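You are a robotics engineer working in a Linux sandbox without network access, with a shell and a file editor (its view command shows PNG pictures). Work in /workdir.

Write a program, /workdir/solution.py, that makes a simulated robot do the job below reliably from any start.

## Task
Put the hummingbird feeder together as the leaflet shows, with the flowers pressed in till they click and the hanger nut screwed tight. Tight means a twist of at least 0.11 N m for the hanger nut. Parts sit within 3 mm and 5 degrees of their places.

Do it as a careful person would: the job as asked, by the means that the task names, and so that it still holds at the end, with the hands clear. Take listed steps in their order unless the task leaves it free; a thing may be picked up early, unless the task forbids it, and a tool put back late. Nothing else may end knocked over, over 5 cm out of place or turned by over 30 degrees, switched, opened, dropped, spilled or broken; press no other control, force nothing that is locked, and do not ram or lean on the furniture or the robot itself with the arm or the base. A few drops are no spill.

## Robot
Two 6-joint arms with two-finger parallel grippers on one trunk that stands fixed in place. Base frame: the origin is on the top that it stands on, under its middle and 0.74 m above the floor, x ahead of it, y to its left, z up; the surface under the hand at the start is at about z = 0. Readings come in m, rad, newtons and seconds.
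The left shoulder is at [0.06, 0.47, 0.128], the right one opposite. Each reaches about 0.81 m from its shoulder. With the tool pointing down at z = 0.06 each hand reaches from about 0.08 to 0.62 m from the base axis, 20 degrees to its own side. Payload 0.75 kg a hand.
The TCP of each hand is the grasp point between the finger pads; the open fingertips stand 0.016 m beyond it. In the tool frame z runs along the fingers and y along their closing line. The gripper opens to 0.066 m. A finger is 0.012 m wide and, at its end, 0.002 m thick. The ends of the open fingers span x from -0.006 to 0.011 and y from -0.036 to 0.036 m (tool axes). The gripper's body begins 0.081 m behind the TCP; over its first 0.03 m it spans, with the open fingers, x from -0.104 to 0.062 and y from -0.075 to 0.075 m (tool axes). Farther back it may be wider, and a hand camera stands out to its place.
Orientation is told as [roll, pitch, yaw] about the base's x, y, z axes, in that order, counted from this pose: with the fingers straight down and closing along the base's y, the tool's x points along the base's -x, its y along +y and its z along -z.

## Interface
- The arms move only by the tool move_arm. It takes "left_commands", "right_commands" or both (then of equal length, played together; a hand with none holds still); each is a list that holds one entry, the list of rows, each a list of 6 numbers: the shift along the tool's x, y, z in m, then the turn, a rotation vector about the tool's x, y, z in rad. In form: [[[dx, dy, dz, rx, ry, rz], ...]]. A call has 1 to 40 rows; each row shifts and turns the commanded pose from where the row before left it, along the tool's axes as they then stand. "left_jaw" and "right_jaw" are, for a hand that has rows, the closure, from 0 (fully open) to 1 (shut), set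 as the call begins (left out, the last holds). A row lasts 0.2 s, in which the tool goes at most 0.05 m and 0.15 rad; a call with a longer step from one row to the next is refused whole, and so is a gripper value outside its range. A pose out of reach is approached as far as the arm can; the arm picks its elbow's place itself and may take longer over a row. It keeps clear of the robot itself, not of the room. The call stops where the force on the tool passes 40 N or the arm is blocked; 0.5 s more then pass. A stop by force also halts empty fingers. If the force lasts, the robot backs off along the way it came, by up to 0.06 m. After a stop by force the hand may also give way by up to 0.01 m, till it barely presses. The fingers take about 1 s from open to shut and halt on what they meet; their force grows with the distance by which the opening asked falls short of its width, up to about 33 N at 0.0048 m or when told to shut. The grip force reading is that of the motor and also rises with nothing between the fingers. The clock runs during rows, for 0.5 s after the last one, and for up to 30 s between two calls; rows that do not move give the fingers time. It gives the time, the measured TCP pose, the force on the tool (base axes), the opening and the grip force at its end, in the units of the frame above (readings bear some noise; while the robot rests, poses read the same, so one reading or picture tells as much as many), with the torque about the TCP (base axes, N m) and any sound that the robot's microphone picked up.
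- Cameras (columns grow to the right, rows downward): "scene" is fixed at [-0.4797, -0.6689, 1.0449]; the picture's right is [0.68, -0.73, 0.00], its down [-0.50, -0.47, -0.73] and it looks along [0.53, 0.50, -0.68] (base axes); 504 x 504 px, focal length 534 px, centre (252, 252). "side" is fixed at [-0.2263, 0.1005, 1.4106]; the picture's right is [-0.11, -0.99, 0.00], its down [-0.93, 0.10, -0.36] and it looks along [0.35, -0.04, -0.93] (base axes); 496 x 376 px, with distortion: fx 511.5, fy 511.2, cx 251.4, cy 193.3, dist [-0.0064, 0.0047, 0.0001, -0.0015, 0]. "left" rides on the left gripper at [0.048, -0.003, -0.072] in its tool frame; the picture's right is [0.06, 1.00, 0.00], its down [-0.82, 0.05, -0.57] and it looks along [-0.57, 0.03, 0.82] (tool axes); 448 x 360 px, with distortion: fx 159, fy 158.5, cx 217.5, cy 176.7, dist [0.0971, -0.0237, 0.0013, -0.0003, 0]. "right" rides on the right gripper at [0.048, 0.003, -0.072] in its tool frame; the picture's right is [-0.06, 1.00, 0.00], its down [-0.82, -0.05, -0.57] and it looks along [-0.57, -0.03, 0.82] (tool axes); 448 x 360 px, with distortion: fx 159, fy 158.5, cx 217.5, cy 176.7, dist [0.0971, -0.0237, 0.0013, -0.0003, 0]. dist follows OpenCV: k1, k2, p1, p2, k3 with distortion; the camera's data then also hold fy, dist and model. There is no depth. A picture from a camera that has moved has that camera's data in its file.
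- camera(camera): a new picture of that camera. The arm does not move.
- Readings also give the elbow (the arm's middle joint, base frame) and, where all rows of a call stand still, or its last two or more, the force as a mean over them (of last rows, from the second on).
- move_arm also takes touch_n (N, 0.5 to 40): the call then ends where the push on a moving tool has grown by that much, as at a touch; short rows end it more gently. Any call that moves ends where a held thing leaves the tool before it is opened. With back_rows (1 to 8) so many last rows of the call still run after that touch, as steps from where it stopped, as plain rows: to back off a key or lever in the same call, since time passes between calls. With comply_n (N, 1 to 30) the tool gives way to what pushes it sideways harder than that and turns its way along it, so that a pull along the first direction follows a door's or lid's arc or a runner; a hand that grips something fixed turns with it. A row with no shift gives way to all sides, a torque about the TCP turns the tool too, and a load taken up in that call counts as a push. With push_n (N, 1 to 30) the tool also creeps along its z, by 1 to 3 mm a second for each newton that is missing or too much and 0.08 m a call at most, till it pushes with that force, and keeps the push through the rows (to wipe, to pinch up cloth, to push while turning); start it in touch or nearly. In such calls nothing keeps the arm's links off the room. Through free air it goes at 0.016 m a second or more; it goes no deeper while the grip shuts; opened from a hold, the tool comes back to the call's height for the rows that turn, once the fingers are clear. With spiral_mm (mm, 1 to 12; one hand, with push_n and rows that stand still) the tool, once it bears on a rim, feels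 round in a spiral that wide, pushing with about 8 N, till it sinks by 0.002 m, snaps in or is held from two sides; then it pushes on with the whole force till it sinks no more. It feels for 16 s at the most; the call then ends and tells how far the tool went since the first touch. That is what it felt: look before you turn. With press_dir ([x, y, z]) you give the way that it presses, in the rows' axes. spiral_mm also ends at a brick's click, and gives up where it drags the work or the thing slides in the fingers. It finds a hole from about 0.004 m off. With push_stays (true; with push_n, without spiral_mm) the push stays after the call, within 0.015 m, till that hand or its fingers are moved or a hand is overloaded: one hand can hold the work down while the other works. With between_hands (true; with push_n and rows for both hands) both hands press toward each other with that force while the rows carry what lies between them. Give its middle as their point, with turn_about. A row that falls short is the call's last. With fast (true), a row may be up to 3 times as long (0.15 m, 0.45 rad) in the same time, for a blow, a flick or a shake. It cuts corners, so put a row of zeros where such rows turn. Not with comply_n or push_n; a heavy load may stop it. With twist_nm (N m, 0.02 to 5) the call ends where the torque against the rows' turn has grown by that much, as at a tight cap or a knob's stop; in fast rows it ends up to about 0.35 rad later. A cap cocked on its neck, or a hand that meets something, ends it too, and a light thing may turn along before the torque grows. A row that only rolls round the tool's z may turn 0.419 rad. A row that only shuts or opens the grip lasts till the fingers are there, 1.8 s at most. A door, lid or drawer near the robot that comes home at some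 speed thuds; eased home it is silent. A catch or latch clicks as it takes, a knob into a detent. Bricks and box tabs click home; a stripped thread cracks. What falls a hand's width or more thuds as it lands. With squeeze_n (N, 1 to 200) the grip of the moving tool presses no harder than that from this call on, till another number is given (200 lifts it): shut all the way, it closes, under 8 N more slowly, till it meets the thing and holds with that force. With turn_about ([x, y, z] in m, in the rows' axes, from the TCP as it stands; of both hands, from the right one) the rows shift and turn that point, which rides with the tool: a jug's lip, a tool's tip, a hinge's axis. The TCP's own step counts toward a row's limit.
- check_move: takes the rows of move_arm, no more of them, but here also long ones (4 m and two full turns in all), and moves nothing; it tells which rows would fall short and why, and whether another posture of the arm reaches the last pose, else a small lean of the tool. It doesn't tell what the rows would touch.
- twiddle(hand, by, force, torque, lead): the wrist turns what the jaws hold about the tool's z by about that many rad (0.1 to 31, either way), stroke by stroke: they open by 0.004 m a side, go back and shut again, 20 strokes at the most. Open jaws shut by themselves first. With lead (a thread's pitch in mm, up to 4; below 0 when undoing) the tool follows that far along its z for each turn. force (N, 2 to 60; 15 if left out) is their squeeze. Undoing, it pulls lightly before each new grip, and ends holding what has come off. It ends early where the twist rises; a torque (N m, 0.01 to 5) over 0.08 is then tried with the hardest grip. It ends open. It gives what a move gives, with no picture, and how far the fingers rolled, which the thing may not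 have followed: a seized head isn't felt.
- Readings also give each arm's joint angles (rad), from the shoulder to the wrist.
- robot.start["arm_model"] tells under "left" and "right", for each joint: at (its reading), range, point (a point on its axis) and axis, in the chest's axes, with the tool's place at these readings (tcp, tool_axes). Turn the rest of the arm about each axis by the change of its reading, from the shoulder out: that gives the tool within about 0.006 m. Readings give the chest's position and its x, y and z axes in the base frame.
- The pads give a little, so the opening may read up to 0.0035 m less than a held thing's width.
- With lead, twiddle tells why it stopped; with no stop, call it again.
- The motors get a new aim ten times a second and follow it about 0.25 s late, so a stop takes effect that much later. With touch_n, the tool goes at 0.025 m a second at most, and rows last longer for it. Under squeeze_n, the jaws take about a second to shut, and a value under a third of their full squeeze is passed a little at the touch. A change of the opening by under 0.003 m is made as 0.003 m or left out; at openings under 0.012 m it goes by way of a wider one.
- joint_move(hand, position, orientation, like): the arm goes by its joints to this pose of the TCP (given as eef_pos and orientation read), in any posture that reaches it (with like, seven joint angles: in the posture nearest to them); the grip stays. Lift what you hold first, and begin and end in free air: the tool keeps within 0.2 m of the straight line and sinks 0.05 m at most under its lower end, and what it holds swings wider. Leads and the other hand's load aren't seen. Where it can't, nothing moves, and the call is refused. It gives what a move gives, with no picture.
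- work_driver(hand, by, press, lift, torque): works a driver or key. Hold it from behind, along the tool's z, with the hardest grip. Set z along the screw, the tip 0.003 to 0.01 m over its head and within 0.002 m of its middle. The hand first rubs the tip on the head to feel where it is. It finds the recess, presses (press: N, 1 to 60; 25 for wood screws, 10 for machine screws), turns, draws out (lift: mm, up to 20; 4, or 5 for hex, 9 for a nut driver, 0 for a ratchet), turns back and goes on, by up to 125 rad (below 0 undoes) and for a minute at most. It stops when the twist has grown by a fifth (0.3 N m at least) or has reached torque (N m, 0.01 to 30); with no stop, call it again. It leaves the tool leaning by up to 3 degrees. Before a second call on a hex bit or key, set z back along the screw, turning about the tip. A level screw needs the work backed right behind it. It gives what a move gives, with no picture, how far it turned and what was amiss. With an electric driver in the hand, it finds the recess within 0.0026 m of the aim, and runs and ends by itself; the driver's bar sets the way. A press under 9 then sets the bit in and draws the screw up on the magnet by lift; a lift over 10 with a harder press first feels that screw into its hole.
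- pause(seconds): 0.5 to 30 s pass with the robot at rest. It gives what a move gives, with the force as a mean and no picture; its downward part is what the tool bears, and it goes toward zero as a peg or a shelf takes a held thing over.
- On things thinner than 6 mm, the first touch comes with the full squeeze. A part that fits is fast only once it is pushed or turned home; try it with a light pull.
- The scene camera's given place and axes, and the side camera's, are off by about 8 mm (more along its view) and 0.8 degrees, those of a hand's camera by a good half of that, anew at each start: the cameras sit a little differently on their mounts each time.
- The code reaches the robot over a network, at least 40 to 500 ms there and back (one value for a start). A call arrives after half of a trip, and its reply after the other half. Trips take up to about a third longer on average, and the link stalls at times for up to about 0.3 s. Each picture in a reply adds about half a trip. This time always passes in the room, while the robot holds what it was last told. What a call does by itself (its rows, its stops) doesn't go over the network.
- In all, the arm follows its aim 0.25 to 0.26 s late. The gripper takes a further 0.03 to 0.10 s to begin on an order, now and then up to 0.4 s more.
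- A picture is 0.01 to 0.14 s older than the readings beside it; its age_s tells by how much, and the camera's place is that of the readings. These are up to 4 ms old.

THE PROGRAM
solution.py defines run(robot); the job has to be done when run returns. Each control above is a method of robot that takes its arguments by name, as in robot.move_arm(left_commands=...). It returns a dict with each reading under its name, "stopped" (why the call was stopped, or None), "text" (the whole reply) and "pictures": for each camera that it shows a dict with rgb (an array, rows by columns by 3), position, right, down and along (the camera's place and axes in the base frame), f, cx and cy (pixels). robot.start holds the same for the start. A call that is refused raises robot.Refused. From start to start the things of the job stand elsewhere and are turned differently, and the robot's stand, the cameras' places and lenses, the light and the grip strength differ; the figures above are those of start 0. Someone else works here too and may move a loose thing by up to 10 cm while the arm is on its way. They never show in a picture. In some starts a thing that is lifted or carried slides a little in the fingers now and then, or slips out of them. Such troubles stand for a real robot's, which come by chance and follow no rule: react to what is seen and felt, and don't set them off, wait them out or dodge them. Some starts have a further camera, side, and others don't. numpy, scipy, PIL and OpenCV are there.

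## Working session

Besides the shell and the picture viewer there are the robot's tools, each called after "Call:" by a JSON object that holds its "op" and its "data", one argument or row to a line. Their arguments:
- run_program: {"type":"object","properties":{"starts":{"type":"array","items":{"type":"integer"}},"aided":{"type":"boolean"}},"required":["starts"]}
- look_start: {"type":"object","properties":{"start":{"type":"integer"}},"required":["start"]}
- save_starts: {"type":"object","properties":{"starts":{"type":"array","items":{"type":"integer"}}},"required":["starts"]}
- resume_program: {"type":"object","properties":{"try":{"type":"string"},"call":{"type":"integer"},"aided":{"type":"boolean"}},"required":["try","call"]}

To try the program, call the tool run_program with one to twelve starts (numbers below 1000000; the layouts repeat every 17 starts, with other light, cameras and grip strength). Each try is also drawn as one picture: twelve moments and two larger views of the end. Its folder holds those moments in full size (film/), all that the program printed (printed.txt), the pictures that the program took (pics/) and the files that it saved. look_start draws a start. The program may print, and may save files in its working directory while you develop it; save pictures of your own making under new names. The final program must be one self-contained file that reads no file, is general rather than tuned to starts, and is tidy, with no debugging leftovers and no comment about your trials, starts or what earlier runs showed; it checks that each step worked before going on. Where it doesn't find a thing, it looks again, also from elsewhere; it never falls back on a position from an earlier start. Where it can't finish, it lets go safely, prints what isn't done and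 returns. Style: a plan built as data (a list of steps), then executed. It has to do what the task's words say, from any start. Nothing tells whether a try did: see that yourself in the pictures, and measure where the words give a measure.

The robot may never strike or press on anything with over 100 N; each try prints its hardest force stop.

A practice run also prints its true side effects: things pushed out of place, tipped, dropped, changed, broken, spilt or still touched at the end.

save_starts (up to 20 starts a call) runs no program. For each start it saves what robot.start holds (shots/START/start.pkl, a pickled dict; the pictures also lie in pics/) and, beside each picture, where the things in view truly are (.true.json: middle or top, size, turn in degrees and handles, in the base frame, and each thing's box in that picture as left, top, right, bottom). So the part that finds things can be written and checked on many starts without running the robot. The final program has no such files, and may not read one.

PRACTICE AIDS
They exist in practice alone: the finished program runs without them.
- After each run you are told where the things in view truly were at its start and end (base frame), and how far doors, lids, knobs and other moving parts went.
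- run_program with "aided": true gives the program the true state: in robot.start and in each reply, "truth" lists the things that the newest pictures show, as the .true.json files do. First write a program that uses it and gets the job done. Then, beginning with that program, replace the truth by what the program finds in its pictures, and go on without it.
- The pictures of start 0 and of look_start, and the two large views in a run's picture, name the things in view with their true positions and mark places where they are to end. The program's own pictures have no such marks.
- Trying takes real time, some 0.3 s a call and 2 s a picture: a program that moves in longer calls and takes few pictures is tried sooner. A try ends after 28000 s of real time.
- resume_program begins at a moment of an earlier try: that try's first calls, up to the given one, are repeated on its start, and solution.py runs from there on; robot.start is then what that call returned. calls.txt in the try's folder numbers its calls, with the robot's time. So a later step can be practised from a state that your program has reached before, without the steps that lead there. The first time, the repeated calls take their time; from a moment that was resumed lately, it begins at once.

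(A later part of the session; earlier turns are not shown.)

```bash
cd /workdir/dev; cat src/85_job.py
```

```text
# ---------------------------------------------------------------- handling the parts

SPOTS = level_grid([-0.004] * 2, [0.0042] * 2, 0.0005).reshape(-1, 3)
WRIST_TURN, FIRST_TURN = 2.8, 1.7
TIP, EYE_FOOT = UP * TIP_Z, NUT_BODY[-1][1] * MM
TIGHT = 0.33  # N m at the wrist: the twist asked for, the wrist's own friction and a margin


def next_peck(misses):
    """The offset at which a hole is likeliest to be hit, after misses at some others."""
    def catch(spots):
        return np.exp(-(cdist(SPOTS[:, :2], spots[:, :2]) / 0.0015) ** 2)

    chance = np.exp(-(np.linalg.norm(SPOTS, axis=1) / 0.0024) ** 2) * (1 - 0.85 * catch(misses)).prod(1)
    return SPOTS[(chance @ catch(SPOTS)).argmax()]


class Job:
    """The two arms at work on the feeder."""

    def __init__(self, robot):
        self.robot, self.world = robot, World(robot.start)
        self.arms = {hand: Arm(robot, self.world, hand) for hand in HANDS}
        self.turned = 0.0  # how far the nut has been screwed on

    def other(self, arm):
        return next(a for a in self.arms.values() if a is not arm)

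    def park(self, arm):
        if np.abs(arm.q - PARKED * mirror(arm.hand)).max() > 0.1:
            arm.travel(PARKED * mirror(arm.hand))

    # Looking

    def look_round(self):
        """Finds the parts, the leaflet and the rack, and learns the arms' errors on the way."""
        world, shots = self.world, []
        for arm in self.arms.values():
            world.observe(arm.rig, self.robot.start['pictures'][arm.hand])
            arm.line(shifted(arm.tool, np.array([-0.03, 0, max(0.28 - pos(arm.tool)[2], 0.01)])), 0.03)
        for arm in self.arms.values():
            self.park(arm)
        for arm in self.arms.values():
            for q in survey_joints(arm.rig):
                arm.steer(between(arm.q, q, 0.06))
                shots.append((arm.rig, arm.snap()))
                world.observe(*shots[-1])
            arm.steer(between(arm.q, PARKED * mirror(arm.hand), 0.06))
        review(world, shots)
        if forget_drawings(world):
            review(world, shots)
        for arm in self.arms.values():
            arm.take(arm.reply)

    def views(self, point, far, count):
        """Looks at a point from several sides, one after another."""
        world, taken = self.world, []
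        options = [(arm, q) for arm in self.arms.values()
                   for q in view_joints(Space(world, arm.rig, parked=True), point, far)]
        for _ in range(min(count, len(options))):
            def cost(option):
                arm, q = option
                way = unit(pos(arm.rig.chain(q)[2] @ arm.rig.eye()) - point)
                alike = max((way @ seen for seen in taken), default=0)
                return np.linalg.norm((q - arm.q) * JOINT_LEVERS) + 4 * max(alike - 0.5, 0)

            arm, q = min(options, key=cost)
            self.look_from(arm, q)
            taken.append(unit(pos(arm.rig.camera()) - point))
            yield arm

    def look_from(self, arm, q):
        self.park(self.other(arm))
        arm.travel(q)
        arm.look()

    def search(self, thing):
        """Looks for a part, view by view: where it was, at patches of its colour, at its twins, all over the table."""
        world, visited = self.world, []
        last = [thing.place()] if thing.known else []
        twins = [twin for twin in world.all_of(TWINS.get(thing.kind)) if twin.sure and twin.holder is None]
        arms = sorted(self.arms.values(), key=lambda arm: sum(np.linalg.norm(arm.rig.shoulder - at) for at in last))
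        lookouts = [(arm, q) for arm in arms for q in survey_joints(arm.rig)]
        while lookouts:
            places = [place for place in last + world.hints[thing.kind][::-1] + [twin.place() for twin in twins]
                      if all(np.linalg.norm(place - seen) > 0.05 for seen in visited)]
            if places and len(visited) < 5:
                visited.append(places[0])
                for twin in twins:
                    if np.linalg.norm(twin.place() - places[0]) < 0.02:
                        twin.forget()
                yield from self.views(places[0], 0.24, 2 + (len(visited) == 1))
                continue
            arm, q = lookouts.pop(0)
            if Space(world, arm.rig, parked=True).clearance(q, arm.balls()) > 0.015:
                self.look_from(arm, q)
                yield arm

    def find(self, thing):
        if not thing.sure and not any(thing.sure for _ in self.search(thing)):
            raise Setback(f"the {thing.kind} isn't to be seen")

    def study(self, thing):
        """Judges from close by how a loose part lies; true if that came off."""
        for arm in self.views(thing.place(), 0.2, 2):
            self.world.recheck(arm.rig, arm.picture, thing)
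            if thing.judged_from < CLOSE:
                return True
        return False

    # Taking and letting go

    def approach(self, thing, seat):
        """Brings a hand before a part and looks at it; gives the arm, its grasp and the seat that it serves, if any."""
        if any(arm.load for arm in self.arms.values()):
            raise Setback('a hand is still full')
        target, seen_by, blind = seat, None, 0
        for _ in range(8):
            if not thing.sure:
                self.find(thing)
                target, seen_by = seat, None
            _, hand, T = best_pick(self.world, thing, seat)
            if hand:
                target = seat
            elif target is not seat:
                _, hand, T = best_pick(self.world, thing, target)
            if not hand and thing.holder is None and thing.kind != 'basin':
                if thing.judged_from > CLOSE and self.study(thing):
                    continue
                target = best_stopover(self.world, thing, seat)
                _, hand, T = best_pick(self.world, thing, target)
            if not hand:
                break
            arm = self.arms[hand]
            if arm is seen_by and arm.near(backed(T), 0.02, 0.25):
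                return arm, T, target
            self.park(self.other(arm))
            opening = widest_opening(Space(self.world, arm.rig, [thing]), thing.kind, T)
            arm.travel(arm.rig.joints_for(backed(T)), jaw=1 - opening / FULL_OPENING)
            picture = arm.look()
            if thing.kind != 'basin':
                self.world.recheck(arm.rig, picture, thing)
                blind += thing.match is None
                thing.misses = int(thing.match is None and blind < 3)
                if thing.misses:
                    arm.rig.shun()
            seen_by = arm
        self.world.question(thing)
        self.start_afresh()
        raise Setback(f"the {thing.kind} can't be got at")

    def grip(self, thing, seat):
        """Closes a hand on a part; gives the arm and the seat to go to."""
        arm, T, target = self.approach(thing, seat)
        arm.open(widest_opening(Space(self.world, arm.rig, [thing]), thing.kind, T))
        arm.line(backed(T, 0.015))
        arm.settle(backed(T, 0.015), 2 * MM, PAD, tries=6)
        arm.line(T, 0.006)
        arm.settle(T, 1.2 * MM, PAD, tries=4)
        arm.shut()
        if not arm.filled(thing.kind):
            self.let_go(arm, thing)
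            arm.look()
            raise Setback(f"the {thing.kind} wasn't gripped")
        local = inv(arm.tool) @ thing.world()
        local = shifted(local, -apply(local, UP * FITS[thing.kind].grip) * [0, 1, 0])
        jolt = spread([1.5 * MM, 1.5 * MM, 0.8 * MM], [0.02, 0.02, 0.15], rot(arm.tool).T)
        self.world.put(thing, arm.rig, arm.tool @ local, pivoted(jolt, pos(local) - PAD))
        return arm, target

    def check_hold(self, arm, thing):
        """Sees how a part sits in the fingers."""
        arm.look()
        if not arm.filled(thing.kind):
            raise Setback(f'the {thing.kind} slipped out of the fingers')

    def lift(self, arm, thing):
        """Raises a part off what it lies on, or off the rod, unless it hangs free."""
        low = Space(self.world, arm.rig).room(arm.tool, arm.balls()) < 0.022
        height = max(LIFT * low, (ROD_TOP + 0.015 - thing.floor()) * on_rod(self.world, thing))
        if height > 0:
            arm.line(shifted(arm.tool, UP * height), 0.01)
        self.check_hold(arm, thing)

    def let_go(self, arm, thing):
        arm.open(opening_for(thing.kind))
        arm.line(backed(arm.tool), 0.012)

    def put_down(self, arm, thing, frame):
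        """Lowers a part on to the table and leaves it there."""
        T = frame @ inv(thing.local)
        arm.line(shifted(T, UP * 0.008), 0.008)
        arm.settle(shifted(T, UP * 0.008), MM, PAD)
        arm.line(shifted(T, -UP * 0.003), 0.003, free=False)
        R = thing.shape.settled(rot(frame))
        self.world.put(thing, None, thing.shape.resting(thing.place(), R), table_spread(thing.shape, R, 0.003, 0.1))
        self.let_go(arm, thing)
        self.world.recheck(arm.rig, arm.look(), thing)

    # Carrying

    def best_frame(self, arm, thing, seat):
        """The best of a seat's frames for the part as it is held."""
        tools = seat.frames @ inv(thing.local)
        merit = seat.rate(Space(self.world, arm.rig, [thing]), thing.kind, tools, margin=0.3)
        q = arm.rig.joints_for(shifted(tools, UP * seat.rise))
        merit -= seat.costs + arm.rig.effort(q)
        if thing.kind == 'cover' and seat.final:
            merit[np.arange(len(merit)) % (len(SPINS) // 5) > 0] -= 2.5
        if thing.kind == 'nut' and seat.final:
            merit[q[:, 5] > WRIST_TURN - FIRST_TURN] -= 2.5
        if not np.isfinite(merit).any():
            raise Setback(f"the {thing.kind} can't be put in its place as it is held")
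        return seat.frames[merit.argmax()]

    def sight(self, arm, thing, above):
        """Looks at the feeder past the held part, from as near a pose of the tool as will do; true if it is seen."""
        rig, basin = arm.rig, self.world['basin']
        hidden = 1 - np.uint8(arm.picture.blocked)
        blank(hidden, rig.lens, apply(inv(rig.eye()) @ thing.local, thing.shape.hull))
        shifts = np.array([far * heading(spin) + UP * up for far in (0.03, 0.06, 0.1, 0.15, 0.2, 0.25)
                           for spin in SPINS[::2] for up in (-0.08, -0.04, 0.01, 0.06)])
        tools = shifted(above, shifts)
        bowl = basin.shape.hull[basin.shape.hull[:, 2] < 0.03][::3]
        uv = rig.lens.project(apply(inv(tools @ rig.eye()) @ basin.world(), bowl))
        share = (rig.lens.inside(uv, 12) * sample(hidden, uv)).mean(1)
        q = rig.joints_for(tools)
        merit = np.minimum(share, 0.8) - 2 * np.linalg.norm(shifts, axis=1) - 0.5 * rig.distaste(q)
        merit[~in_range(q, 0.05) | (Space(self.world, rig).clearance(q, arm.balls()) < 0.02)] = -np.inf
        if np.isfinite(merit).any():
            arm.travel(q[merit.argmax()])
        self.check_hold(arm, thing)
        seen = any(part.match for part in basin.with_riders(self.world) if part.big)
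        if not seen:
            rig.shun()
        return seen

    def carry(self, arm, thing, seat):
        """Brings a part over its seat, after a look at the feeder; gives the part's pose in the seat."""
        sighted, there = not seat.final, False
        for _ in range(7):
            frame = self.best_frame(arm, thing, seat_of(self.world, thing.kind) if seat.final else seat)
            above = shifted(frame, UP * seat.rise) @ inv(thing.local)
            if not sighted:
                sighted = self.sight(arm, thing, above)
            elif there and arm.near(above, 0.012, 0.15):
                return frame
            else:
                arm.travel(arm.rig.joints_for(above))
                self.check_hold(arm, thing)
                there = True
        raise Setback(f"the {thing.kind} doesn't come over its place")

    def move_feeder(self, shift):
        """Lifts the feeder a little by its rod, and shifts or turns it."""
        basin = self.world['basin']
        arm, _ = self.grip(basin, shift)
        start = basin.world()
        motions = shift.motions(pos(start), easing(max(np.linalg.norm(shift.by) / 0.008, abs(shift.spin) / 0.07)))
        lifted = shifted(arm.tool, UP * shift.rise)
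        arm.line(lifted, 0.004)
        arm.steer(arm.rig.joints_for(motions @ lifted))
        self.check_hold(arm, basin)
        self.put_down(arm, basin, basin.shape.resting(basin.place(), rot(squared(basin))))

    def bring(self, thing):
        """Brings a part over its seat on the feeder, if need be by way of the table; gives the arm."""
        for _ in range(7):
            self.find(thing)
            self.find(self.world['basin'])
            shift = best_shift(self.world, thing, EASY if thing.kind == 'flower' else 0)
            if shift:
                self.move_feeder(shift)
                continue
            arm, seat = self.grip(thing, seat_of(self.world, thing.kind))
            self.lift(arm, thing)
            seat = seat or spare_seat(self.world, thing)
            frame = self.carry(arm, thing, seat)
            if seat.final:
                return arm
            self.put_down(arm, thing, frame)
        raise Setback(f"the {thing.kind} doesn't get to the feeder")

    # Fitting

    def over_seat(self, thing, tool=None):
        """Where the mouth of a held part is, now or in a pose of the tool, from its place in the seat under it."""
        mouth, T = UP * FITS[thing.kind].mouth, thing.world() if tool is None else tool @ thing.local
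        return apply(T, mouth) - apply(seat_under(self.world, thing), mouth)

    def tool_over_seat(self, thing, offset):
        return shifted(seat_under(self.world, thing), offset) @ inv(thing.local)

    def peck(self, arm, thing, offset, depth):
        """Lowers a part gently to a depth under some offset from its seat; gives where it caught, if it did."""
        level = self.tool_over_seat(thing, offset)
        arm.line(shifted(level, UP * 0.006), 0.006)
        touch = arm.sink(level, apply(thing.local, UP * FITS[thing.kind].mouth), depth)
        if not arm.filled(thing.kind):
            raise Setback(f'the {thing.kind} slipped out of the fingers')
        return None if touch is None else self.over_seat(thing, touch)

    def enter(self, arm, thing, rim):
        """Feels a part past a rim at some height over its seat: it pecks here and there, and looks now and then."""
        misses, depth = np.zeros((0, 3)), min(0.006, rim - 0.003)
        for count in range(1, 13):
            level = max(misses[:, 2].max(), rim - 0.0025) if len(misses) else rim
            miss = self.peck(arm, thing, next_peck(misses) + UP * level, depth)
            if miss is None or self.over_seat(thing)[2] < 0.0035 or 'snap' in arm.sounds:
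                return
            misses = np.r_[misses, [miss]]
            if count % 3 == 0:
                arm.line(shifted(arm.tool, UP * 0.008), 0.006)
                before = self.over_seat(thing)
                self.check_hold(arm, thing)
                misses += self.over_seat(thing) - before
                if tilt_of(thing.world()) > 12 * DEG:
                    break
        raise Setback(f"the {thing.kind} doesn't go in")

    def descend(self, arm, thing):
        """Takes a part down into its seat, a little at a time so that it can't press hard on the way."""
        def height():
            return self.over_seat(thing)[2]

        arm.sounds = ''
        for rim in [rim for rim in rims(thing.kind) if rim < height() + 0.004] + [0.0]:
            for stop in np.arange(rim + 0.009, height() - 0.008, 0.02)[::-1]:
                arm.line(self.tool_over_seat(thing, UP * stop), 0.008, free=False)
                if height() > stop + 0.007:
                    self.enter(arm, thing, height())
            if rim:
                self.enter(arm, thing, rim)
        arm.sink(self.tool_over_seat(thing, 0), apply(thing.local, UP * FITS[thing.kind].mouth), 0.001)

    def leave(self, arm, thing, holder):
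        """Leaves a part in its seat, and looks at it there."""
        seat = seat_under(self.world, thing)
        if thing.done:
            self.world.put(thing, holder, seat, spread(0.3 * MM, [0.004, 0.004, 0.1]))
        else:
            T = pose(np.r_[pos(seat)[:2], pos(thing.world())[2]], rot(squared(thing)))
            self.world.put(thing, holder, T, spread([0.8 * MM, 0.8 * MM, 2.5 * MM], [0.02, 0.02, 0.05]))
        self.let_go(arm, thing)
        arm.look()

    def stack(self, kind):
        """Slides a part down the rod."""
        thing = self.world[kind]
        arm = self.bring(thing)
        self.descend(arm, thing)
        self.leave(arm, thing, self.world['basin'])
        thing.done = seated(thing)

    def push_home(self, arm, point, forces):
        """Presses ever harder till there is a click."""
        q, at = arm.q.copy(), apply(arm.tool, point)
        for force in forces:
            if 'snap' in arm.sounds or not arm.press(force, point, q):
                break
            if np.linalg.norm((apply(arm.tool, point) - at)[:2]) > 0.004:
                break
        arm.press(0, point)
        return 'snap' in arm.sounds

    def poke(self, flower):
        """Presses a flower that sits loose in its hole with the shut fingertips."""
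        arm, T, _ = self.approach(flower, Seat(spun(flower.world()), 0.027))
        tip = min(FINGER_ENDS, key=lambda end: apply(T, end)[2])
        T = pose(apply(flower.world(), UP * flower.shape.height) - rot(T) @ tip, rot(T))
        arm.shut()
        arm.sounds = ''
        arm.line(shifted(T, UP * 0.006))
        arm.settle(shifted(T, UP * 0.006), MM, tip)
        arm.line(shifted(T, -UP * 0.004), 0.003, free=False)
        flower.done = self.push_home(arm, tip, (7, 12, 17, 22, 28))
        arm.line(backed(shifted(T, UP * 0.008)))
        arm.look()

    def plant(self):
        """Presses one more flower into the cover."""
        world, cover = self.world, self.world['cover']

        def bother(thing):
            far = np.linalg.norm(thing.place() - cover.place()) + (not thing.sure) * 0.2 if thing.known else 0.9
            return 0.3 * thing.tries + far

        flower = min((thing for thing in world.all_of('flower') if not thing.done), key=bother)
        flower.tries += 1
        if flower.sure and seated(flower):
            return self.poke(flower)
        if flower.holder is cover:
            world.release(flower)
        arm = self.bring(flower)
        self.descend(arm, flower)
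        if self.over_seat(flower)[2] > 0.005 and 'snap' not in arm.sounds:
            raise Setback("the flower isn't in its hole")
        flower.done = self.push_home(arm, pos(flower.local), (7, 12, 17))
        self.leave(arm, flower, cover)

    def make_room(self):
        """Moves the feeder to where a hand can turn the nut from straight above."""
        self.find(self.world['basin'])
        shift = best_shift(self.world, self.world['nut'], EASY)
        if shift:
            self.move_feeder(shift)

    def sound(self, arm, nut):
        """Touches the rod's tip with the nut's face, beside the bore, to learn the nut's height in the hand."""
        rim = FITS['nut'].plug
        if self.peck(arm, nut, arm.tool[:3, 1] * 0.0065 + UP * (rim + 0.002), 0.008) is None:
            raise Setback("the rod's tip isn't where it was seen")
        nut.local = inv(arm.tool) @ shifted(nut.world(), UP * (rim - self.over_seat(nut)[2]))
        arm.line(shifted(arm.tool, UP * 0.006), 0.006)

    def twist(self, arm, nut, most):
        """Turns the nut on by an angle, or as far as the wrist goes; gives the torque at the wrist."""
        angle = np.clip(WRIST_TURN - arm.aim[5], 0, most)
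        self.turned += angle
        nut.local = shifted(nut.local, -UP * np.clip(pos(nut.local)[2] - NUT_HOME, 0, angle * PITCH / (2 * np.pi)))
        return arm.roll(angle)

    def start_thread(self, arm, nut):
        """Gives the nut a first turn as it is held, so that it can turn both ways without taking the feeder along."""
        arm.press(3, PAD)
        play = spread([0.3 * MM, 0.3 * MM, 0.5 * MM], 0.005)
        self.world.put(nut, self.world['basin'], seat_under(self.world, nut), play)
        self.turned = 0.0
        self.twist(arm, nut, FIRST_TURN)
        arm.press(0, PAD)

    def take_eye(self, arm, nut):
        """Takes the nut by its eye, the fingertips just over its body; the shutting fingers turn the eye square."""
        for aside in (0, np.pi / 2, np.pi / 4):
            arm.open(opening_for('nut'))
            arm.roll((arm.aim[5] + aside + WRIST_TURN) % np.pi - WRIST_TURN - arm.aim[5])
            arm.look()
            R = swing(axis_of(arm.tool), -UP) @ rot(arm.tool)
            arm.settle(pose(apply(nut.world(), UP * (EYE_FOOT + 0.002)) - R @ TIP, R), MM, TIP, tries=6)
            arm.shut()
            if 0.001 < arm.rig.opening < 0.01:
                return
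        raise Setback("the nut's eye wasn't gripped")

    def stroke(self, arm, nut):
        """Turns the nut as far as the wrist goes; true once it is tight. For its last turns the fingertips press on it
        hard, which closes up the stack, keeps the feeder from turning along and tells the nut's height."""
        self.take_eye(arm, nut)
        seating, tight = self.turned * PITCH / (2 * np.pi) > FITS['nut'].seat - NUT_HOME - 0.0006, False
        q = arm.q.copy()
        if not all(arm.press(force, TIP, q) for force in ((12, 24) if seating else (4,))):
            raise Setback('the push on the nut was stopped')
        while arm.aim[5] < WRIST_TURN - 0.01 and not tight:
            tight = self.twist(arm, nut, 0.08 if seating else 1.6) > TIGHT and seating and arm.roll(0) > TIGHT
        height = apply(inv(nut.frame()) @ arm.tool, TIP)[2] - EYE_FOOT
        arm.press(0, TIP)
        if tight and height > NUT_HOME + 0.004:
            raise Setback('the nut jams above its seat')
        return tight

    def screw(self):
        """Sets the nut on the rod and screws it tight."""
        world, nut = self.world, self.world['nut']
        if nut.holder is None:
            arm = self.bring(nut)
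            self.sound(arm, nut)
            self.descend(arm, nut)
            self.start_thread(arm, nut)
        else:
            arm, T, _ = self.approach(nut, seat_of(world, 'nut'))
            arm.line(shifted(T, UP * 0.015), 0.008)
        nut.done = any(self.stroke(arm, nut) for _ in range(24))
        self.let_go(arm, nut)
        arm.look()

    # Setbacks and checks

    def start_afresh(self):
        for arm in self.arms.values():
            arm.rig.shunned.clear()

    def recover(self):
        """Frees the hands after a setback: a part still held is set down, one that has slipped is taken for lost."""
        for arm in self.arms.values():
            thing = arm.load
            arm.rig.shun(1.4)
            if thing and not arm.filled(thing.kind):
                self.world.lose(thing, landings(self.world, thing))
            elif thing and thing.kind == 'basin':
                self.put_down(arm, thing, thing.shape.resting(thing.place(), rot(squared(thing))))
            elif thing:
                self.lift(arm, thing)
                self.put_down(arm, thing, self.carry(arm, thing, spare_seat(self.world, thing)))
            if Space(self.world, arm.rig).clearance(arm.q, arm.balls()) < 0.01 or thing and thing.misses:
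                arm.open(min(max(arm.rig.opening + 0.012, opening_for(thing.kind) if thing else 0), FULL_OPENING))
                arm.line(backed(arm.tool))

    def inspect(self):
        """Looks at the finished feeder from two sides, and takes the hands away."""
        list(self.views(self.world['basin'].place(), 0.26, 2))
        self.clear_hands()

    def clear_hands(self):
        for arm in self.arms.values():
            self.park(arm)

    def planted(self):
        return sum(flower.done for flower in self.world.all_of('flower'))
```

```bash
cd /workdir/dev; cat src/90_plan.py; cat t94.py; cat exp/dbg.py
```

```text
# ---------------------------------------------------------------- the plan

@dataclass
class Step:
    """Something to do, and a test of whether it is done; with no test, it is done once it has gone through."""
    name: str
    do: Callable
    done: Callable = None
    tries: int = 8
    needed: bool = True


def stacking(kind, name):
    return Step(name, lambda job: job.stack(kind), lambda job: job.world[kind].done)


PLAN = [
    Step('find the parts', Job.look_round, tries=2),
    stacking('cover', 'put the cover on the basin'),
    *[Step(f'press in flower {k} of 5', Job.plant, lambda job, k=k: job.planted() >= k) for k in range(1, 6)],
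    stacking('tube', 'put the tube into the collar'),
    stacking('stopper', 'put the stopper into the tube'),
    stacking('shade', 'put the rain shade on'),
    Step('move the feeder within reach from above', Job.make_room, tries=2, needed=False),
    stacking('moat', 'put the ant moat on'),
    Step('screw the hanger nut tight', Job.screw, lambda job: job.world['nut'].done),
    Step('look the feeder over', Job.inspect, tries=2, needed=False),
]


def attempt(action, *arguments):
    """Whether an action goes through without a setback; a fit that breaks down counts as one."""
    try:
        action(*arguments)
    except (Setback, ValueError) as setback:
        print(f'Setback: {setback}')
        return False
    return True


def carry_out(job, step):
    job.start_afresh()
    for _ in range(step.tries):
        through = attempt(step.do, job)
        if not through:
            any(attempt(job.recover) for _ in range(3))
        if step.done(job) if step.done else through:
            return True
    return False


def run(robot):
    job = Job(robot)
    for k, step in enumerate(PLAN):
        if not carry_out(job, step) and step.needed:
            attempt(job.clear_hands)
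            print('Not done:', '; '.join(left.name for left in PLAN[k:] if left.needed))
            return
    astray = [thing.kind for thing in job.world.things if not (thing.sure if thing.kind == 'basin' else seated(thing))]
    print(f'Not seen in place: {", ".join(astray)}' if astray else 'The feeder is put together.')
from sn import *
import re,sys
rows=[]
for f in sorted(glob.glob('/workdir/runs/0[45]*/detail.txt')):
    run=f.split('/')[3]
    if int(run[:3])<int(sys.argv[1]): continue
    try: L=[x for x in read_log(run) if not isinstance(x[2],str)]
    except Exception as e: continue
    step=0
    for l in open(f):
        if 'STEP' in l: step+=1
        m=re.match(r'#(\d+)\s+press (\d+) ',l)
        if m and 2<=step<7 and int(m[2])>0:
            n=int(m[1]); name,kw,r=L[n]; r0=L[n-1][2]; h=[k for k in kw if k.endswith('commands')][0][:-9]
            g=lambda r,nm:next((o for o in r.get('truth') or [] if o['name']==nm),None)
            b,b0,c,c0=g(r,'feeder basin'),g(r0,'feeder basin'),g(r,'feeder cover'),g(r0,'feeder cover')
            if not(b and b0 and c and c0): continue
            fl,fl0=[min((o for o in x['truth'] if 'flower' in o['name']),key=lambda o:np.linalg.norm(np.subtract(o['centre'],x[h+'_eef_pos']))) for x in(r,r0)]
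            out=unit(np.subtract(fl0['centre'],c0['centre'])*[1,1,0]); side=np.cross(UP,out); F=-np.array(r[h+'_force']); d=np.subtract(c['centre'],c0['centre'])*1e3
            dt=(np.subtract(r[h+'_eef_pos'],r0[h+'_eef_pos']))*1e3
            rows.append((run,n,int(m[2]),'snap' in r['text'],b['tilt'],c['tilt'],fl0['tilt'],fl['tilt'],d@out,d@side,F@out,F@side,-F[2],dt@out,dt@side,dt[2]))
pickle.dump(rows,open('/tmp/press.pkl','wb'))
A=np.array([r[2:] for r in rows],float); print(len(A),'presses',len({r[0] for r in rows}),'runs')
for F in np.unique(A[:,0]):
    a=A[A[:,0]==F]; print(F,len(a),'snap',a[:,1].sum(),'basin tilt>0',(a[:,2]>0).sum(),'cover tilt>1',(a[:,3]>1).sum(),'Fout q',np.quantile(a[:,8],[0,.05,.5,.95,1]).round(1),'Fz',np.quantile(a[:,10],[0,.05,.5,.95,1]).round(1),'d_out',np.quantile(a[:,6],[0,.02,.5,.98,1]).round(1))
for r in rows:
    if r[4]>0 or r[5]>1 or np.hypot(r[8],r[9])>2.5: print(r[:8],np.round(r[8:],1))
def mm(v): return np.round(np.asarray(v) * 1e3, 1)
DETAIL = None
def note(*a):
    global DETAIL
    if DETAIL is None: DETAIL = open('detail.txt', 'w') if type(ROBOT.robot).__name__ != 'Replay' else __import__('sys').stdout
    DETAIL.write('#%d ' % ROBOT.n + ' '.join(str(x) for x in a) + '\n'); DETAIL.flush()
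def tell(t):
    T = t.local
    if T is None: return t.kind + ' unknown'
    return '%s@%s p%s tilt %.1f az %.0f spin %.1f sup %s' % (t.kind, getattr(t.holder, 'kind', getattr(t.holder, 'hand', 'table')), mm(pos(T)), tilt_of(t.world()) / DEG, azimuth(axis_of(t.world())) / DEG,
        wrap(azimuth(T[:3, 0]), FIFTH) / DEG, t.match and '%.2f/%.2f' % (t.match.support, t.match.view))
def true_of(t):
    c = [o for o in ROBOT.truth or [] if NAME.get(o['name']) == t.kind]
    if not c or not t.known: return ''
    p = apply(t.world(), UP * t.shape.height / 2); o = min(c, key=lambda o: np.linalg.norm(p - o['centre']))
    return 'TRUE %s foot %s tilt %s' % (mm(o['centre']).astype(int).tolist(), o['foot_top_z'][0], o['tilt'])
def wrap_method(cls, name, after):
    f = getattr(cls, name)
    def g(s, *a, **k):
        r = f(s, *a, **k); after(s, r, *a, **k); return r
    setattr(cls, name, g)
def after_look(a, pic):
    R = a.robot
    if R.file: cv2.imwrite('v%04d_%s.jpg' % (R.n, a.hand), draw(a.world, a.rig, pic)[..., ::-1])
    note('look', a.hand, 'w%.1f' % (a.rig.opening * 1e3), ' '.join('%s%.2f' % (t.kind[:2], t.match.support) for t in a.world.things if t.match), 'MISS', ','.join(t.kind[:2] + '?' * (not t.known) for t in a.world.things if t.misses or not t.known), tell(a.load) + ' ' + true_of(a.load) if a.load else '')
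wrap_method(Arm, 'look', after_look)
wrap_method(Job, 'approach', lambda j, r, t, seat: note('APPROACH', tell(t), true_of(t), r[0].hand, 'pitch %.0f' % (np.arctan2(r[1][2, 0], -r[1][2, 2]) / DEG), 'final', getattr(r[2], 'final', r[2]), 'q', r[0].q.round(2)))
wrap_method(Job, 'leave', lambda j, r, arm, t, *a: note('LEFT', tell(t), true_of(t)))
wrap_method(Job, 'put_down', lambda j, r, arm, t, *a: note('PUT', tell(t), true_of(t)))
wrap_method(Job, 'look_round', lambda j, r: note('SURVEY', compare(j.world, ROBOT.start.get('truth') or []), [t.kind for t in j.world.things if not t.sure], {k: mm(pos(f.T)) for k, f in j.world.fixtures.items()}))
PLAN[0].do = Job.look_round
wrap_method(Job, 'peck', lambda j, r, arm, t, offset, depth: note('  PECK', t.kind, 'aim', mm(offset), 'got', mm(j.over_seat(t) if r is None else r), r is None, 'F', arm.reading('force')))
wrap_method(Job, 'move_feeder', lambda j, r, shift: note('MOVED FEEDER', mm(shift.by), '%.0f' % (shift.spin / DEG), tell(j.world['basin']), true_of(j.world['basin'])))
wrap_method(Job, 'study', lambda j, r, t: note('STUDY', r, tell(t), true_of(t)))
wrap_method(Arm, 'press', lambda a, r, force, point, about=None: note('  press %s' % force, r, mm(apply(a.tool, point)), 'F', a.reading('force')))
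_stroke, _roll, ROLLS = Job.stroke, Arm.roll, []
def yaw_of(name): return next((o['yaw'] for o in ROBOT.truth or [] if name in o['name']), np.nan)
class Angle:
    prev, tot = None, 0
    def __call__(s):
        r = yaw_of('nut') - yaw_of('basin')
        if r == r:
            if s.prev is not None: s.tot -= (r - s.prev + 180) % 360 - 180
            s.prev = r
        return int(s.tot)
ANGLE = Angle()
def roll(a, angle):
    v = _roll(a, angle); ROLLS.append('%d:%d/%d(%.0f,%.1f,%.1f)' % (ANGLE(), 1e3 * v, 1e4 * (a.aim[5] - a.q[5]), a.reading('force')[2], 1e3 * pos(a.tool)[2], 1e3 * a.rig.opening)); return v
Arm.roll = roll
def stroke(J, arm, nut):
    try: return _stroke(J, arm, nut)
    finally: note('STROKE', ' '.join(ROLLS), tell(nut), true_of(nut), yaw_of('basin')); ROLLS.clear()
Job.stroke = stroke
_attempt = attempt
def attempt(action, *arguments):
    def act(*a):
        try: action(*a)
        except Setback as e: note('SETBACK', e, [f.name for f in traceback.extract_tb(e.__traceback__)][1:]); print('#%d' % ROBOT.n, end=' '); raise
    return _attempt(act, *arguments)
_carry_out = carry_out
def carry_out(job, step):
    t0, c0 = time.time(), time.process_time(); r = _carry_out(job, step)
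    note('STEP', step.name, r, 't', ROBOT.last.get('time'), 'real %.0f cpu %.0f' % (time.time() - t0, time.process_time() - c0))
    if ROBOT.file: open('cp_%02d.bin' % PLAN.index(step), 'wb').write(freeze(job))
    global JOB; JOB = job
    return r
_run = run
def run(robot):
    global ROBOT
    ROBOT = Recorder(robot); _run(ROBOT); after_run()
def after_run(): pass
def resumed(robot):
    global ROBOT
    ROBOT = robot = Recorder(robot); J = thaw(BLOB, robot)
    return robot, J, J.world
_way_out = way_out
def way_out(space, q, balls):
    note('WAYOUT', space.rig.hand, q.round(2)); return _way_out(space, q, balls)
```

```bash
cd /workdir/dev; cat src/80_grasps.py; cat src/00_head.py; ls /workdir; ls /workdir/tries 2>/dev/null | tail -20
```

```text
# ---------------------------------------------------------------- choosing grasps

SPINS, LEANS = np.arange(30) * 12 * DEG, np.arange(-30, 30) * 6 * DEG
SKEWS = np.array([0, 12, -12, 24, -24, 40, -40, 65, -65, 90]) * DEG
STAND_OFF, LIFT = 0.045, 0.045
ROD_TOP, THREAD = SHAPES['basin'].height, 0.018
NUT_HOME, PITCH = 0.182, 0.001
EASY = 2.45
HOPELESS = 2.2  # the distaste at which a posture isn't tried again


@dataclass
class Fit:
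    """How a part is gripped and fitted, in m along its axis: the height of the grip, of its seat and of its bore's
    mouth, and how deep it plugs into the part below. In degrees: the hand's leans from that axis, and the tilt at
    which the part is set down halfway when it has to be turned over."""
    grip: float
    width: float
    seat: float = 0.0
    mouth: float = 0.0
    plug: float = 0.0
    leans: tuple = (-56, 48)
    halfway: float = 90


FITS = {
    'basin': Fit(0.187, 0.005),
    'cover': Fit(0.023, 0.056, seat=0.0199, mouth=0.0073, plug=0.0073, leans=(-50, 50)),
    'flower': Fit(0.0222, 0.0255, seat=0.0009, plug=0.012, leans=(-120, 120), halfway=84),
    'tube': Fit(0.062, 0.05, seat=0.0315, plug=0.015),
    'stopper': Fit(0.012, 0.054, seat=0.1092, plug=0.0075, halfway=78),
    'shade': Fit(0.033, 0.0273, seat=0.119, mouth=0.007, leans=(-50, 50)),
    'moat': Fit(0.012, 0.0435, seat=0.16),
    'nut': Fit(0.01, 0.0277, seat=0.1878, plug=0.007, leans=(-1, 1)),
}


def tilt_of(T):
    return angle_between(axis_of(T), UP)


def squared(thing):
    """A loose part's pose, as upright or upside down as it is meant, or else with its y level."""
    T, tilt = thing.world(), tilt_of(thing.world())
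    if np.sin(tilt) > 0.4:
        return pose(pos(T), turn(2, azimuth(axis_of(T))) @ turn(1, tilt))
    return pose(pos(T), swing(axis_of(T), UP * np.sign(np.cos(tilt))) @ rot(T))


def gripping(kind, frames, covered=0.0):
    """The tool's poses, by frame of the part and by lean from its axis; the fingertips stay off what it lies on,
    and above the height up to which it is covered."""
    R = rot(frames)[:, None] @ tool_axes(0, LEANS)
    tools = pose(apply(frames, UP * FITS[kind].grip)[:, None] - R @ (PAD * [kind != 'nut', 1, 1]), R)
    lowest = apply(tools, FINGER_ENDS)[..., 2].min(-1)
    floor = apply(frames, SHAPES[kind].hull)[..., 2].min(-1) + covered
    floor += np.where(floor > 0.01, 0.0028, 0.0015)
    return shifted(tools, UP * np.maximum(floor[:, None] - lowest, 0)[..., None])


def spun(T):
    return T @ pose(R=turn(2, SPINS))


def backed(T, by=STAND_OFF):
    return T @ pose(-UP * by)


def opening_for(kind, play=0.012):
    return min(FITS[kind].width + play, FULL_OPENING)


def widest_opening(space, kind, T):
    """How far the fingers can open for a part on their way to a pose."""
    path = np.array([backed(T, by) for by in (0, 0.015, 0.03)])
    openings = [opening_for(kind, play) for play in (0.022, 0.017)]
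    free = (wide for wide in openings if space.room(path, finger_balls(wide), table=False).min() > 0.004)
    return next(free, opening_for(kind))


def rate(space, tools, heights, opening, usable=True, margin=1.0):
    """How good tool poses are to come down to from these heights and to back out of: up to 3, or -inf if they won't do.
    A camera under the fingers sees the work edge on, which counts against a pose."""
    pitch = np.arctan2(tools[..., 2, 0], -tools[..., 2, 2])
    usable = usable & (np.abs(tools[..., 2, 1]) < 0.35 - 0.2 * margin) & (np.abs(pitch) < (68 - 11 * margin) * DEG)
    merit = np.full(usable.shape, -np.inf)
    T = tools[usable]
    path = np.stack([backed(T), T] + [shifted(T, UP * height) for height in heights], 1)
    q = space.rig.joints_for(path)
    reached = in_range(q, 0.04 * margin - 0.01).all(1) & (np.abs(np.diff(q, axis=1)) < 1.2).all((1, 2))
    reached &= space.rig.distaste(q).max(1) < HOPELESS
    usable[usable], q, path = reached, q[reached], path[reached]
    if len(q):
        body, fingers = space.arm_room(q).min(1), space.room(path, finger_balls(opening), table=False).min(1)
        ease = ramp(np.minimum(q - JOINT_LOW, JOINT_HIGH - q).min(1), 0, [0.3, 0.3, 0.4, 0.2, 0.5, 0.2]).prod(-1)
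        merit[usable] = np.where((body > 0.006 * margin) & (fingers > 0.004 * margin),
                                 ramp(body, 0, 0.02) ** 0.5 + ramp(fingers, 0, 0.014) ** 0.5 + ease ** 0.5, -np.inf)
    return merit - 0.6 * ramp(-pitch, 0, 50 * DEG)


@dataclass
class Seat:
    """Poses in which a part may be let go, how far above them it starts to come down, and what counts against each."""
    frames: np.ndarray
    rise: float
    final: bool = True
    costs: np.ndarray = 0.0

    def rate(self, space, kind, tools, usable=True, margin=1.0):
        heights = np.linspace(0, self.rise, 2 + int(self.rise / 0.035))[1:]
        return rate(space, tools, heights, opening_for(kind), usable, margin)

    def merits(self, world, rig, thing):
        """The merits of putting a part here, by its grasp's spin and lean; the cover keeps its turn to the basin."""
        low, high = np.array(FITS[thing.kind].leans) * DEG
        merit = self.rate(Space(world, rig, [thing], parked=True), thing.kind, gripping(thing.kind, self.frames),
                          (LEANS > low) & (LEANS < high) | (not self.final))
        period = len(SPINS) // 5 if thing.kind == 'cover' and self.final else 1
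        return np.tile(merit.reshape(-1, period, len(LEANS)).max(0), (len(SPINS) // period, 1))


@dataclass
class Shift:
    """A move of the whole feeder, hung from its rod: a shift over the table and a turn."""
    by: np.ndarray
    spin: float
    rise = 0.02

    def motions(self, centre, shares):
        return pose(centre + shares * self.by, turn(2, shares[:, 0] * self.spin)) @ pose(-centre)

    def merits(self, world, rig, basin):
        motions = self.motions(basin.place(), np.linspace(0, 1, 7)[:, None])
        tools = motions[:, None, None] @ gripping('basin', spun(squared(basin)), basin.covered(world))
        smooth = (np.abs(np.diff(rig.joints_for(tools), axis=0)) < 0.9).all((0, -1))
        space = Space(world, rig, basin.with_riders(world), parked=True)
        room = space.room(motions @ basin.world(), filling(basin.shape), table=False)
        free = room.min() > min(room[0] - 0.002, 0.015)
        return rate(space, tools, [self.rise], opening_for('basin'), smooth & free).min(0)


def pick_merits(world, rig, thing, frame):
    """The tool's poses for taking a part that lies in this frame, by spin and lean, and their merits."""
    tools = gripping(thing.kind, spun(frame), thing.covered(world))
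    return tools, rate(Space(world, rig, [thing], parked=True), tools, [LIFT], opening_for(thing.kind))


def best_pick(world, thing, seat):
    """The merit, the hand and the tool's pose that take a part to a seat in one go, if any; near at hand is better.
    With no seat the part is only to be got out of a tight spot, askew if need be."""
    best, middle = (-np.inf, None, None), thing.place()
    for (hand, rig), skew in product(world.rigs.items(), [0] if seat else SKEWS):
        tools, picks = pick_merits(world, rig, thing, pose(middle, turn(2, skew)) @ pose(-middle) @ squared(thing))
        if np.isfinite(picks).any():
            puts = seat.merits(world, rig, thing) if seat else -abs(skew)
            merit = picks + puts - rig.effort(rig.joints_for(backed(tools)))
            if merit.max() > best[0]:
                best = merit.max(), hand, tools[np.unravel_index(merit.argmax(), merit.shape)]
    return best


def free_spots(world, thing, count=10):
    """Roomy places on the table, well apart from each other."""
    P = level_grid([0.1, -0.42], [0.52, 0.43], 0.02, 0.012).reshape(-1, 3)
    space = Space(world, world.rigs['left'], [thing], parked=True)
    room = np.minimum.reduce([space.gap(P + thing.shape.radius * side, table=False) for side in COMPASS])
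    spots = []
    for k in np.argsort(-np.minimum(room, 0.05) + 0.05 * np.linalg.norm(P - [0.25, 0, 0], axis=1)):
        if room[k] > 0.018 and all(np.linalg.norm(P[k] - spot) > 0.07 for spot in spots):
            spots.append(P[k])
    return spots[:count]


def best_stopover(world, thing, seat):
    """The first of the fewest seats on the table by which a part gets upright and into a fitting hand, if any."""
    shape, rigs, ways = thing.shape, world.rigs.values(), [np.eye(3)]
    if not any(np.isfinite(pick_merits(world, rig, thing, squared(thing))[1]).any() for rig in rigs):
        return None
    if tilt_of(thing.world()) > 25 * DEG:
        ways += list(turn(2, SPINS[::5]) @ turn(1, FITS[thing.kind].halfway * DEG))
    stops = [(Seat(spun(shape.resting(spot, R)), LIFT, final=False), shape.resting(spot, shape.settled(R)))
             for spot in free_spots(world, thing) for R in ways]
    picks = np.array([[pick_merits(world, rig, thing, frame)[1].max(0) for rig in rigs]
                      for frame in [squared(thing)] + [s[1] for s in stops]])
    puts = np.array([[end.merits(world, rig, thing).max(0) for rig in rigs] for end in [seat] + [s[0] for s in stops]])
    hop = (picks[:, None] + puts).max((2, 3)) - 8
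    onward = hop[1:, 0]
    for _ in range(2):
        onward = np.maximum(onward, (hop[1:, 1:] + onward).max(1, initial=-np.inf))
    total = hop[0, 1:] + onward
    return stops[total.argmax()][0] if np.isfinite(total).any() else None


def seat_of(world, kind):
    """Where a part goes on the feeder."""
    if kind == 'flower':
        cover = world['cover'].world()
        holes = [cover @ pose(np.r_[hole * MM, FITS[kind].seat]) for hole in fivefold(48)]
        taken = [pos(flower.world()) for flower in world.all_of(kind) if flower.holder is world['cover']]
        free = [T for T in holes if all(np.linalg.norm(pos(T) - p) > 0.02 for p in taken)]
        return Seat(np.concatenate([spun(T) for T in free]), 0.027)
    height = FITS[kind].seat
    return Seat(spun(world['basin'].world() @ pose(UP * height, turn(2, -FIFTH / 4))), ROD_TOP + 0.012 - height)


def seat_under(world, thing):
    """The pose that a held part will have in the seat that it hangs over."""
    frames, T = seat_of(world, thing.kind).frames, thing.world()
    return frames[np.argmin(np.linalg.norm((pos(frames) - pos(T))[:, :2], axis=1) - 0.01 * frames[:, :3, 0] @ T[:3, 0])]


def rims(kind):
    """The heights over its seat at which a part can catch: the rod's tip and shoulder, and the last rim."""
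    fit = FITS[kind]
    rod = [ROD_TOP - fit.mouth - fit.seat - less for less in (0, THREAD) if kind not in ('flower', 'tube', 'nut')]
    return rod + [fit.plug] * (fit.plug > 0)


def seated(thing):
    """Whether a part is down in its seat, by what was felt and seen of it."""
    seat = NUT_HOME if thing.kind == 'nut' else FITS[thing.kind].seat
    if not isinstance(thing.holder, Thing):
        return False
    return abs(pos(thing.local)[2] - seat) < 0.0035 and tilt_of(thing.local) < 6 * DEG


def on_rod(world, thing):
    off_axis = np.linalg.norm((pos(thing.world()) - pos(world['basin'].world()))[:2])
    return off_axis < 0.012 and thing.kind not in ('basin', 'flower')


def landings(world, thing):
    """The holders and the poses on them in which a part that has slipped may have stayed on the feeder."""
    holder = world['cover' if thing.kind == 'flower' else 'basin']
    if thing is holder or np.linalg.norm((thing.place() - holder.place())[:2]) > 0.1:
        return []
    seats = inv(holder.world()) @ seat_of(world, thing.kind).frames[::len(SPINS)]
    return [(holder, shifted(seat, UP * height)) for seat in seats for height in [0] + rims(thing.kind)[-2:]]


def spare_seat(world, thing):
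    """Places on the table for a part that is held: upright, or as it hangs in a hand that points more or less down."""
    shape, spots = thing.shape, free_spots(world, thing, 7)
    ways = [np.eye(3), *tool_axes(0, np.arange(-48, 49, 12) * DEG) @ rot(thing.local)]
    frames = np.array([shape.resting(spot, turn(2, spin) @ R)
                       for R in ways for spot in spots for spin in SPINS[::2]]).reshape(-1, 4, 4)
    tips = apply(frames @ inv(thing.local), FINGER_ENDS)[..., 2].min(-1)
    costs = [4 * angle_between(R[:, 2], shape.settled(R)[:, 2]) + (R[2, 2] < 0.9) for R in ways]
    frames = shifted(frames, UP * np.maximum(0.0015 - tips, 0)[:, None])
    return Seat(frames, LIFT, False, np.repeat(costs, len(frames) // len(ways)))


def view_joints(space, point, far):
    """Free joint angles from which a hand's camera sees a point, at about a distance, over its fingers."""
    rig = space.rig
    R = np.concatenate([tool_axes(SPINS[::2], pitch * DEG) for pitch in (-20, 5, 30)])
    q = rig.joints_for(pose(point - R @ apply(rig.eye(), unit(np.array([0, -0.35, 1])) * far), R))
    q = q[in_range(q, 0.08)]
    return q[space.clearance(q, finger_balls(FULL_OPENING)) > 0.025]


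def best_shift(world, thing, enough):
    """A move of the feeder that makes a part and its seat easy to reach, unless their merit is enough as it stands."""
    basin, at, rigs = world['basin'], world['basin'].local, world.rigs.values()

    def ease(shift):
        basin.local = shift.motions(pos(at), np.ones((1, 1)))[0] @ at
        picks = np.array([pick_merits(world, rig, thing, squared(thing))[1].max() for rig in rigs])
        puts = np.array([seat_of(world, thing.kind).merits(world, rig, thing).max() for rig in rigs])
        basin.local = at
        if not np.isfinite(picks).any():
            return -np.inf
        return (puts - np.clip(2.5 - picks, 0, 0.7) * (thing.kind != 'nut')).max()

    now = ease(Shift(np.zeros(3), 0))
    if now > enough or thing.floor() > 0.018:
        return None
    shifts = [Shift(np.zeros(3), spin * DEG) for spin in (72, -72, 105, -105, 40, -40) if thing.kind == 'flower']
    shifts += [Shift(far * heading(way), 0)
               for far in (0.025, 0.045, 0.07, 0.1, 0.14) for way in np.arange(2, 11) * 30 * DEG]
    best = max(now + 0.2, 0), None
    for shift in shifts:
        merit = ease(shift)
        if merit > best[0] and best_pick(world, basin, shift)[0] > 3.3:
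            best = merit, shift
            if merit > EASY + 0.1 * (thing.kind == 'nut'):
                break
    return best[1]
"""Assembles a hummingbird feeder with two arms and their hand cameras.

Models of the parts are fitted to the hand cameras' pictures. One Kalman filter holds the parts' poses together with
the arms' errors, so every look also calibrates the arms. Grasps and paths are searched for against that model.
"""

from dataclasses import dataclass
from itertools import combinations, product
from typing import Callable

import cv2
import numpy as np
from scipy.sparse.csgraph import dijkstra
from scipy.spatial.distance import cdist
from scipy.spatial.transform import Rotation

dev
pics
runs
shots
solution.py
start0
```

```bash
cd /workdir/dev; python3 t94.py 46 | head -60; grep -n "basin" src/31_shapes.py; sed -n 1,35p src/31_shapes.py
```

```text
255 presses 60 runs
7.0 245 snap 237.0 basin tilt>0 0 cover tilt>1 0 Fout q [-3.7 -0.4  2.9  5.3  7. ] Fz [ 7.   9.1 12.1 14.8 16.8] d_out [-1.  -0.1  0.8  2.2  3. ]
12.0 8 snap 5.0 basin tilt>0 1 cover tilt>1 1 Fout q [-1.2 -0.7  3.8  6.4  6.9] Fz [ 1.1  5.2 13.5 19.3 20.8] d_out [0.  0.  0.9 2.7 2.9]
17.0 2 snap 0.0 basin tilt>0 0 cover tilt>1 0 Fout q [3.6 3.7 4.3 4.9 5. ] Fz [20.5 21.  25.2 29.3 29.8] d_out [0.  0.  0.1 0.3 0.3]
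('047_start115', 206, 7, True, 0, 0, 2, 1) [ 3.  -1.1  2.5 -0.3 13.3  2.  -0.5 -1.1]
('049_start143', 262, 7, True, 0, 0, 3, 1) [ 2.8 -0.2  6.1  0.5 10.7  2.  -0.3 -1.6]
('053_start182', 452, 12, False, 117, 137, 8, 95) [   2.9 -110.6   -1.2   -1.5    1.1    9.8   12.4  -27.7]
4:    'basin': Shape(RED, [
AXIS = (0, 0)
NUT_BODY = [(0, 0), (13.8, 0), (13.9, 15.6), (12, 18.5), (0, 18.5)]
SHAPES = {
    'basin': Shape(RED, [
        (AXIS, [(0, 0), (66, 0), (67.4, 2.5), (67.7, 27.2), (64, 27), (64, 4), (7.7, 4), (7.7, 20), (5.5, 23),
                (0, 23)], RED),
        (AXIS, hoop(89.8, 17.1, 3.1), RED),
        (AXIS, [(0, 23), (2.8, 23), (2.8, 193.6), (2, 194.8), (0, 194.8)], BRASS)],
        bars=[(*a, 17.2, *b, 17.2, 2.9) for a, b in zip(fivefold(71), fivefold(84))], rests=[0], five=True),
    'cover': Shape(RED, [
        (AXIS, [(3.85, 7.3), (58, 7.3), (58, 0), (63, 0), (63, 7.3), (68.7, 7.3), (68.5, 12.5), (28.1, 13),
                (27.8, 26.6), (26.2, 27), (26.2, 13), (3.85, 13)], RED)],
        marks=[(c, 4.25, 13, HOLE, RED) for c in fivefold(48)] + [(AXIS, 3.85, 13, HOLE, RED)],
        rests=[0, 180], five=True),
    'tube': Shape(CLEAR, [(AXIS, [(22, 0), (24.7, 0), (25.1, 85.2), (22, 85.2)], CLEAR)], rests=[0, 90]),
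    'stopper': Shape(WHITE, [(AXIS, [(3.65, 0), (21.5, 0), (21.5, 7.5), (27, 7.5), (27.05, 17), (3.65, 17)], WHITE)],
                     marks=[(AXIS, 3.65, 17, HOLE, WHITE)], rests=[0, 180]),
    'shade': Shape(GREEN, [
        (AXIS, [(3.65, 7), (12, 7), (12, 15), (75.1, 0.6), (75.1, 3.1), (45, 13.6), (13.6, 21.5), (13.7, 41.1),
                (3.65, 41.1)], GREEN)],
        marks=[(AXIS, 3.65, 41.1, HOLE, GREEN)], rests=[0]),
    'moat': Shape(BLUE, [
        (AXIS, [(3.65, 0), (21.2, 0), (21.9, 19.3), (19, 19.3), (19, 3), (7.4, 3), (7.7, 22.1), (3.65, 22.1)], BLUE)],
        marks=[(AXIS, 3.65, 22.1, HOLE, BLUE)], rests=[0, 90, 180]),
    'flower': Shape(YELLOW, [(c, [(0, 16.4), (5.65, 16.4), (5.78, 24.6), (0, 24.6)], YELLOW) for c in fivefold(8)] + [
        (AXIS, [(0, 0), (2.5, 0), (3.6, 1.8), (3.6, 11.8), (8, 11.8), (8.1, 16.6), (5, 24.5), (0, 24.5)], YELLOW)],
        marks=[(AXIS, 4.7, 25, OUTLINE, WHITE)], rests=[0, 60, 180, 90], five=True),
    'nut': Shape(BRASS, [(AXIS, NUT_BODY, BRASS)], loose=[(0, 18), (7, 20), (10, 27), (7, 35), (0, 37)],
                 rests=[90, 0, 119]),
}
# Off the table the nut mirrors what is round it, so that only its edges tell.
SHINY_NUT = Shape(MIRROR, [(AXIS, NUT_BODY, MIRROR)], marks=[(AXIS, *rim, OUTLINE, MIRROR) for rim in NUT_BODY[2:4]],
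                  loose=[(0, 21), (5, 24), (5, 31), (0, 34)])
PLATE = 0.013
COLLAR = Shape(RED, [(AXIS, [(26.2, 0), (28.6, 0), (28.6, 27), (26.2, 27)], RED)])
```

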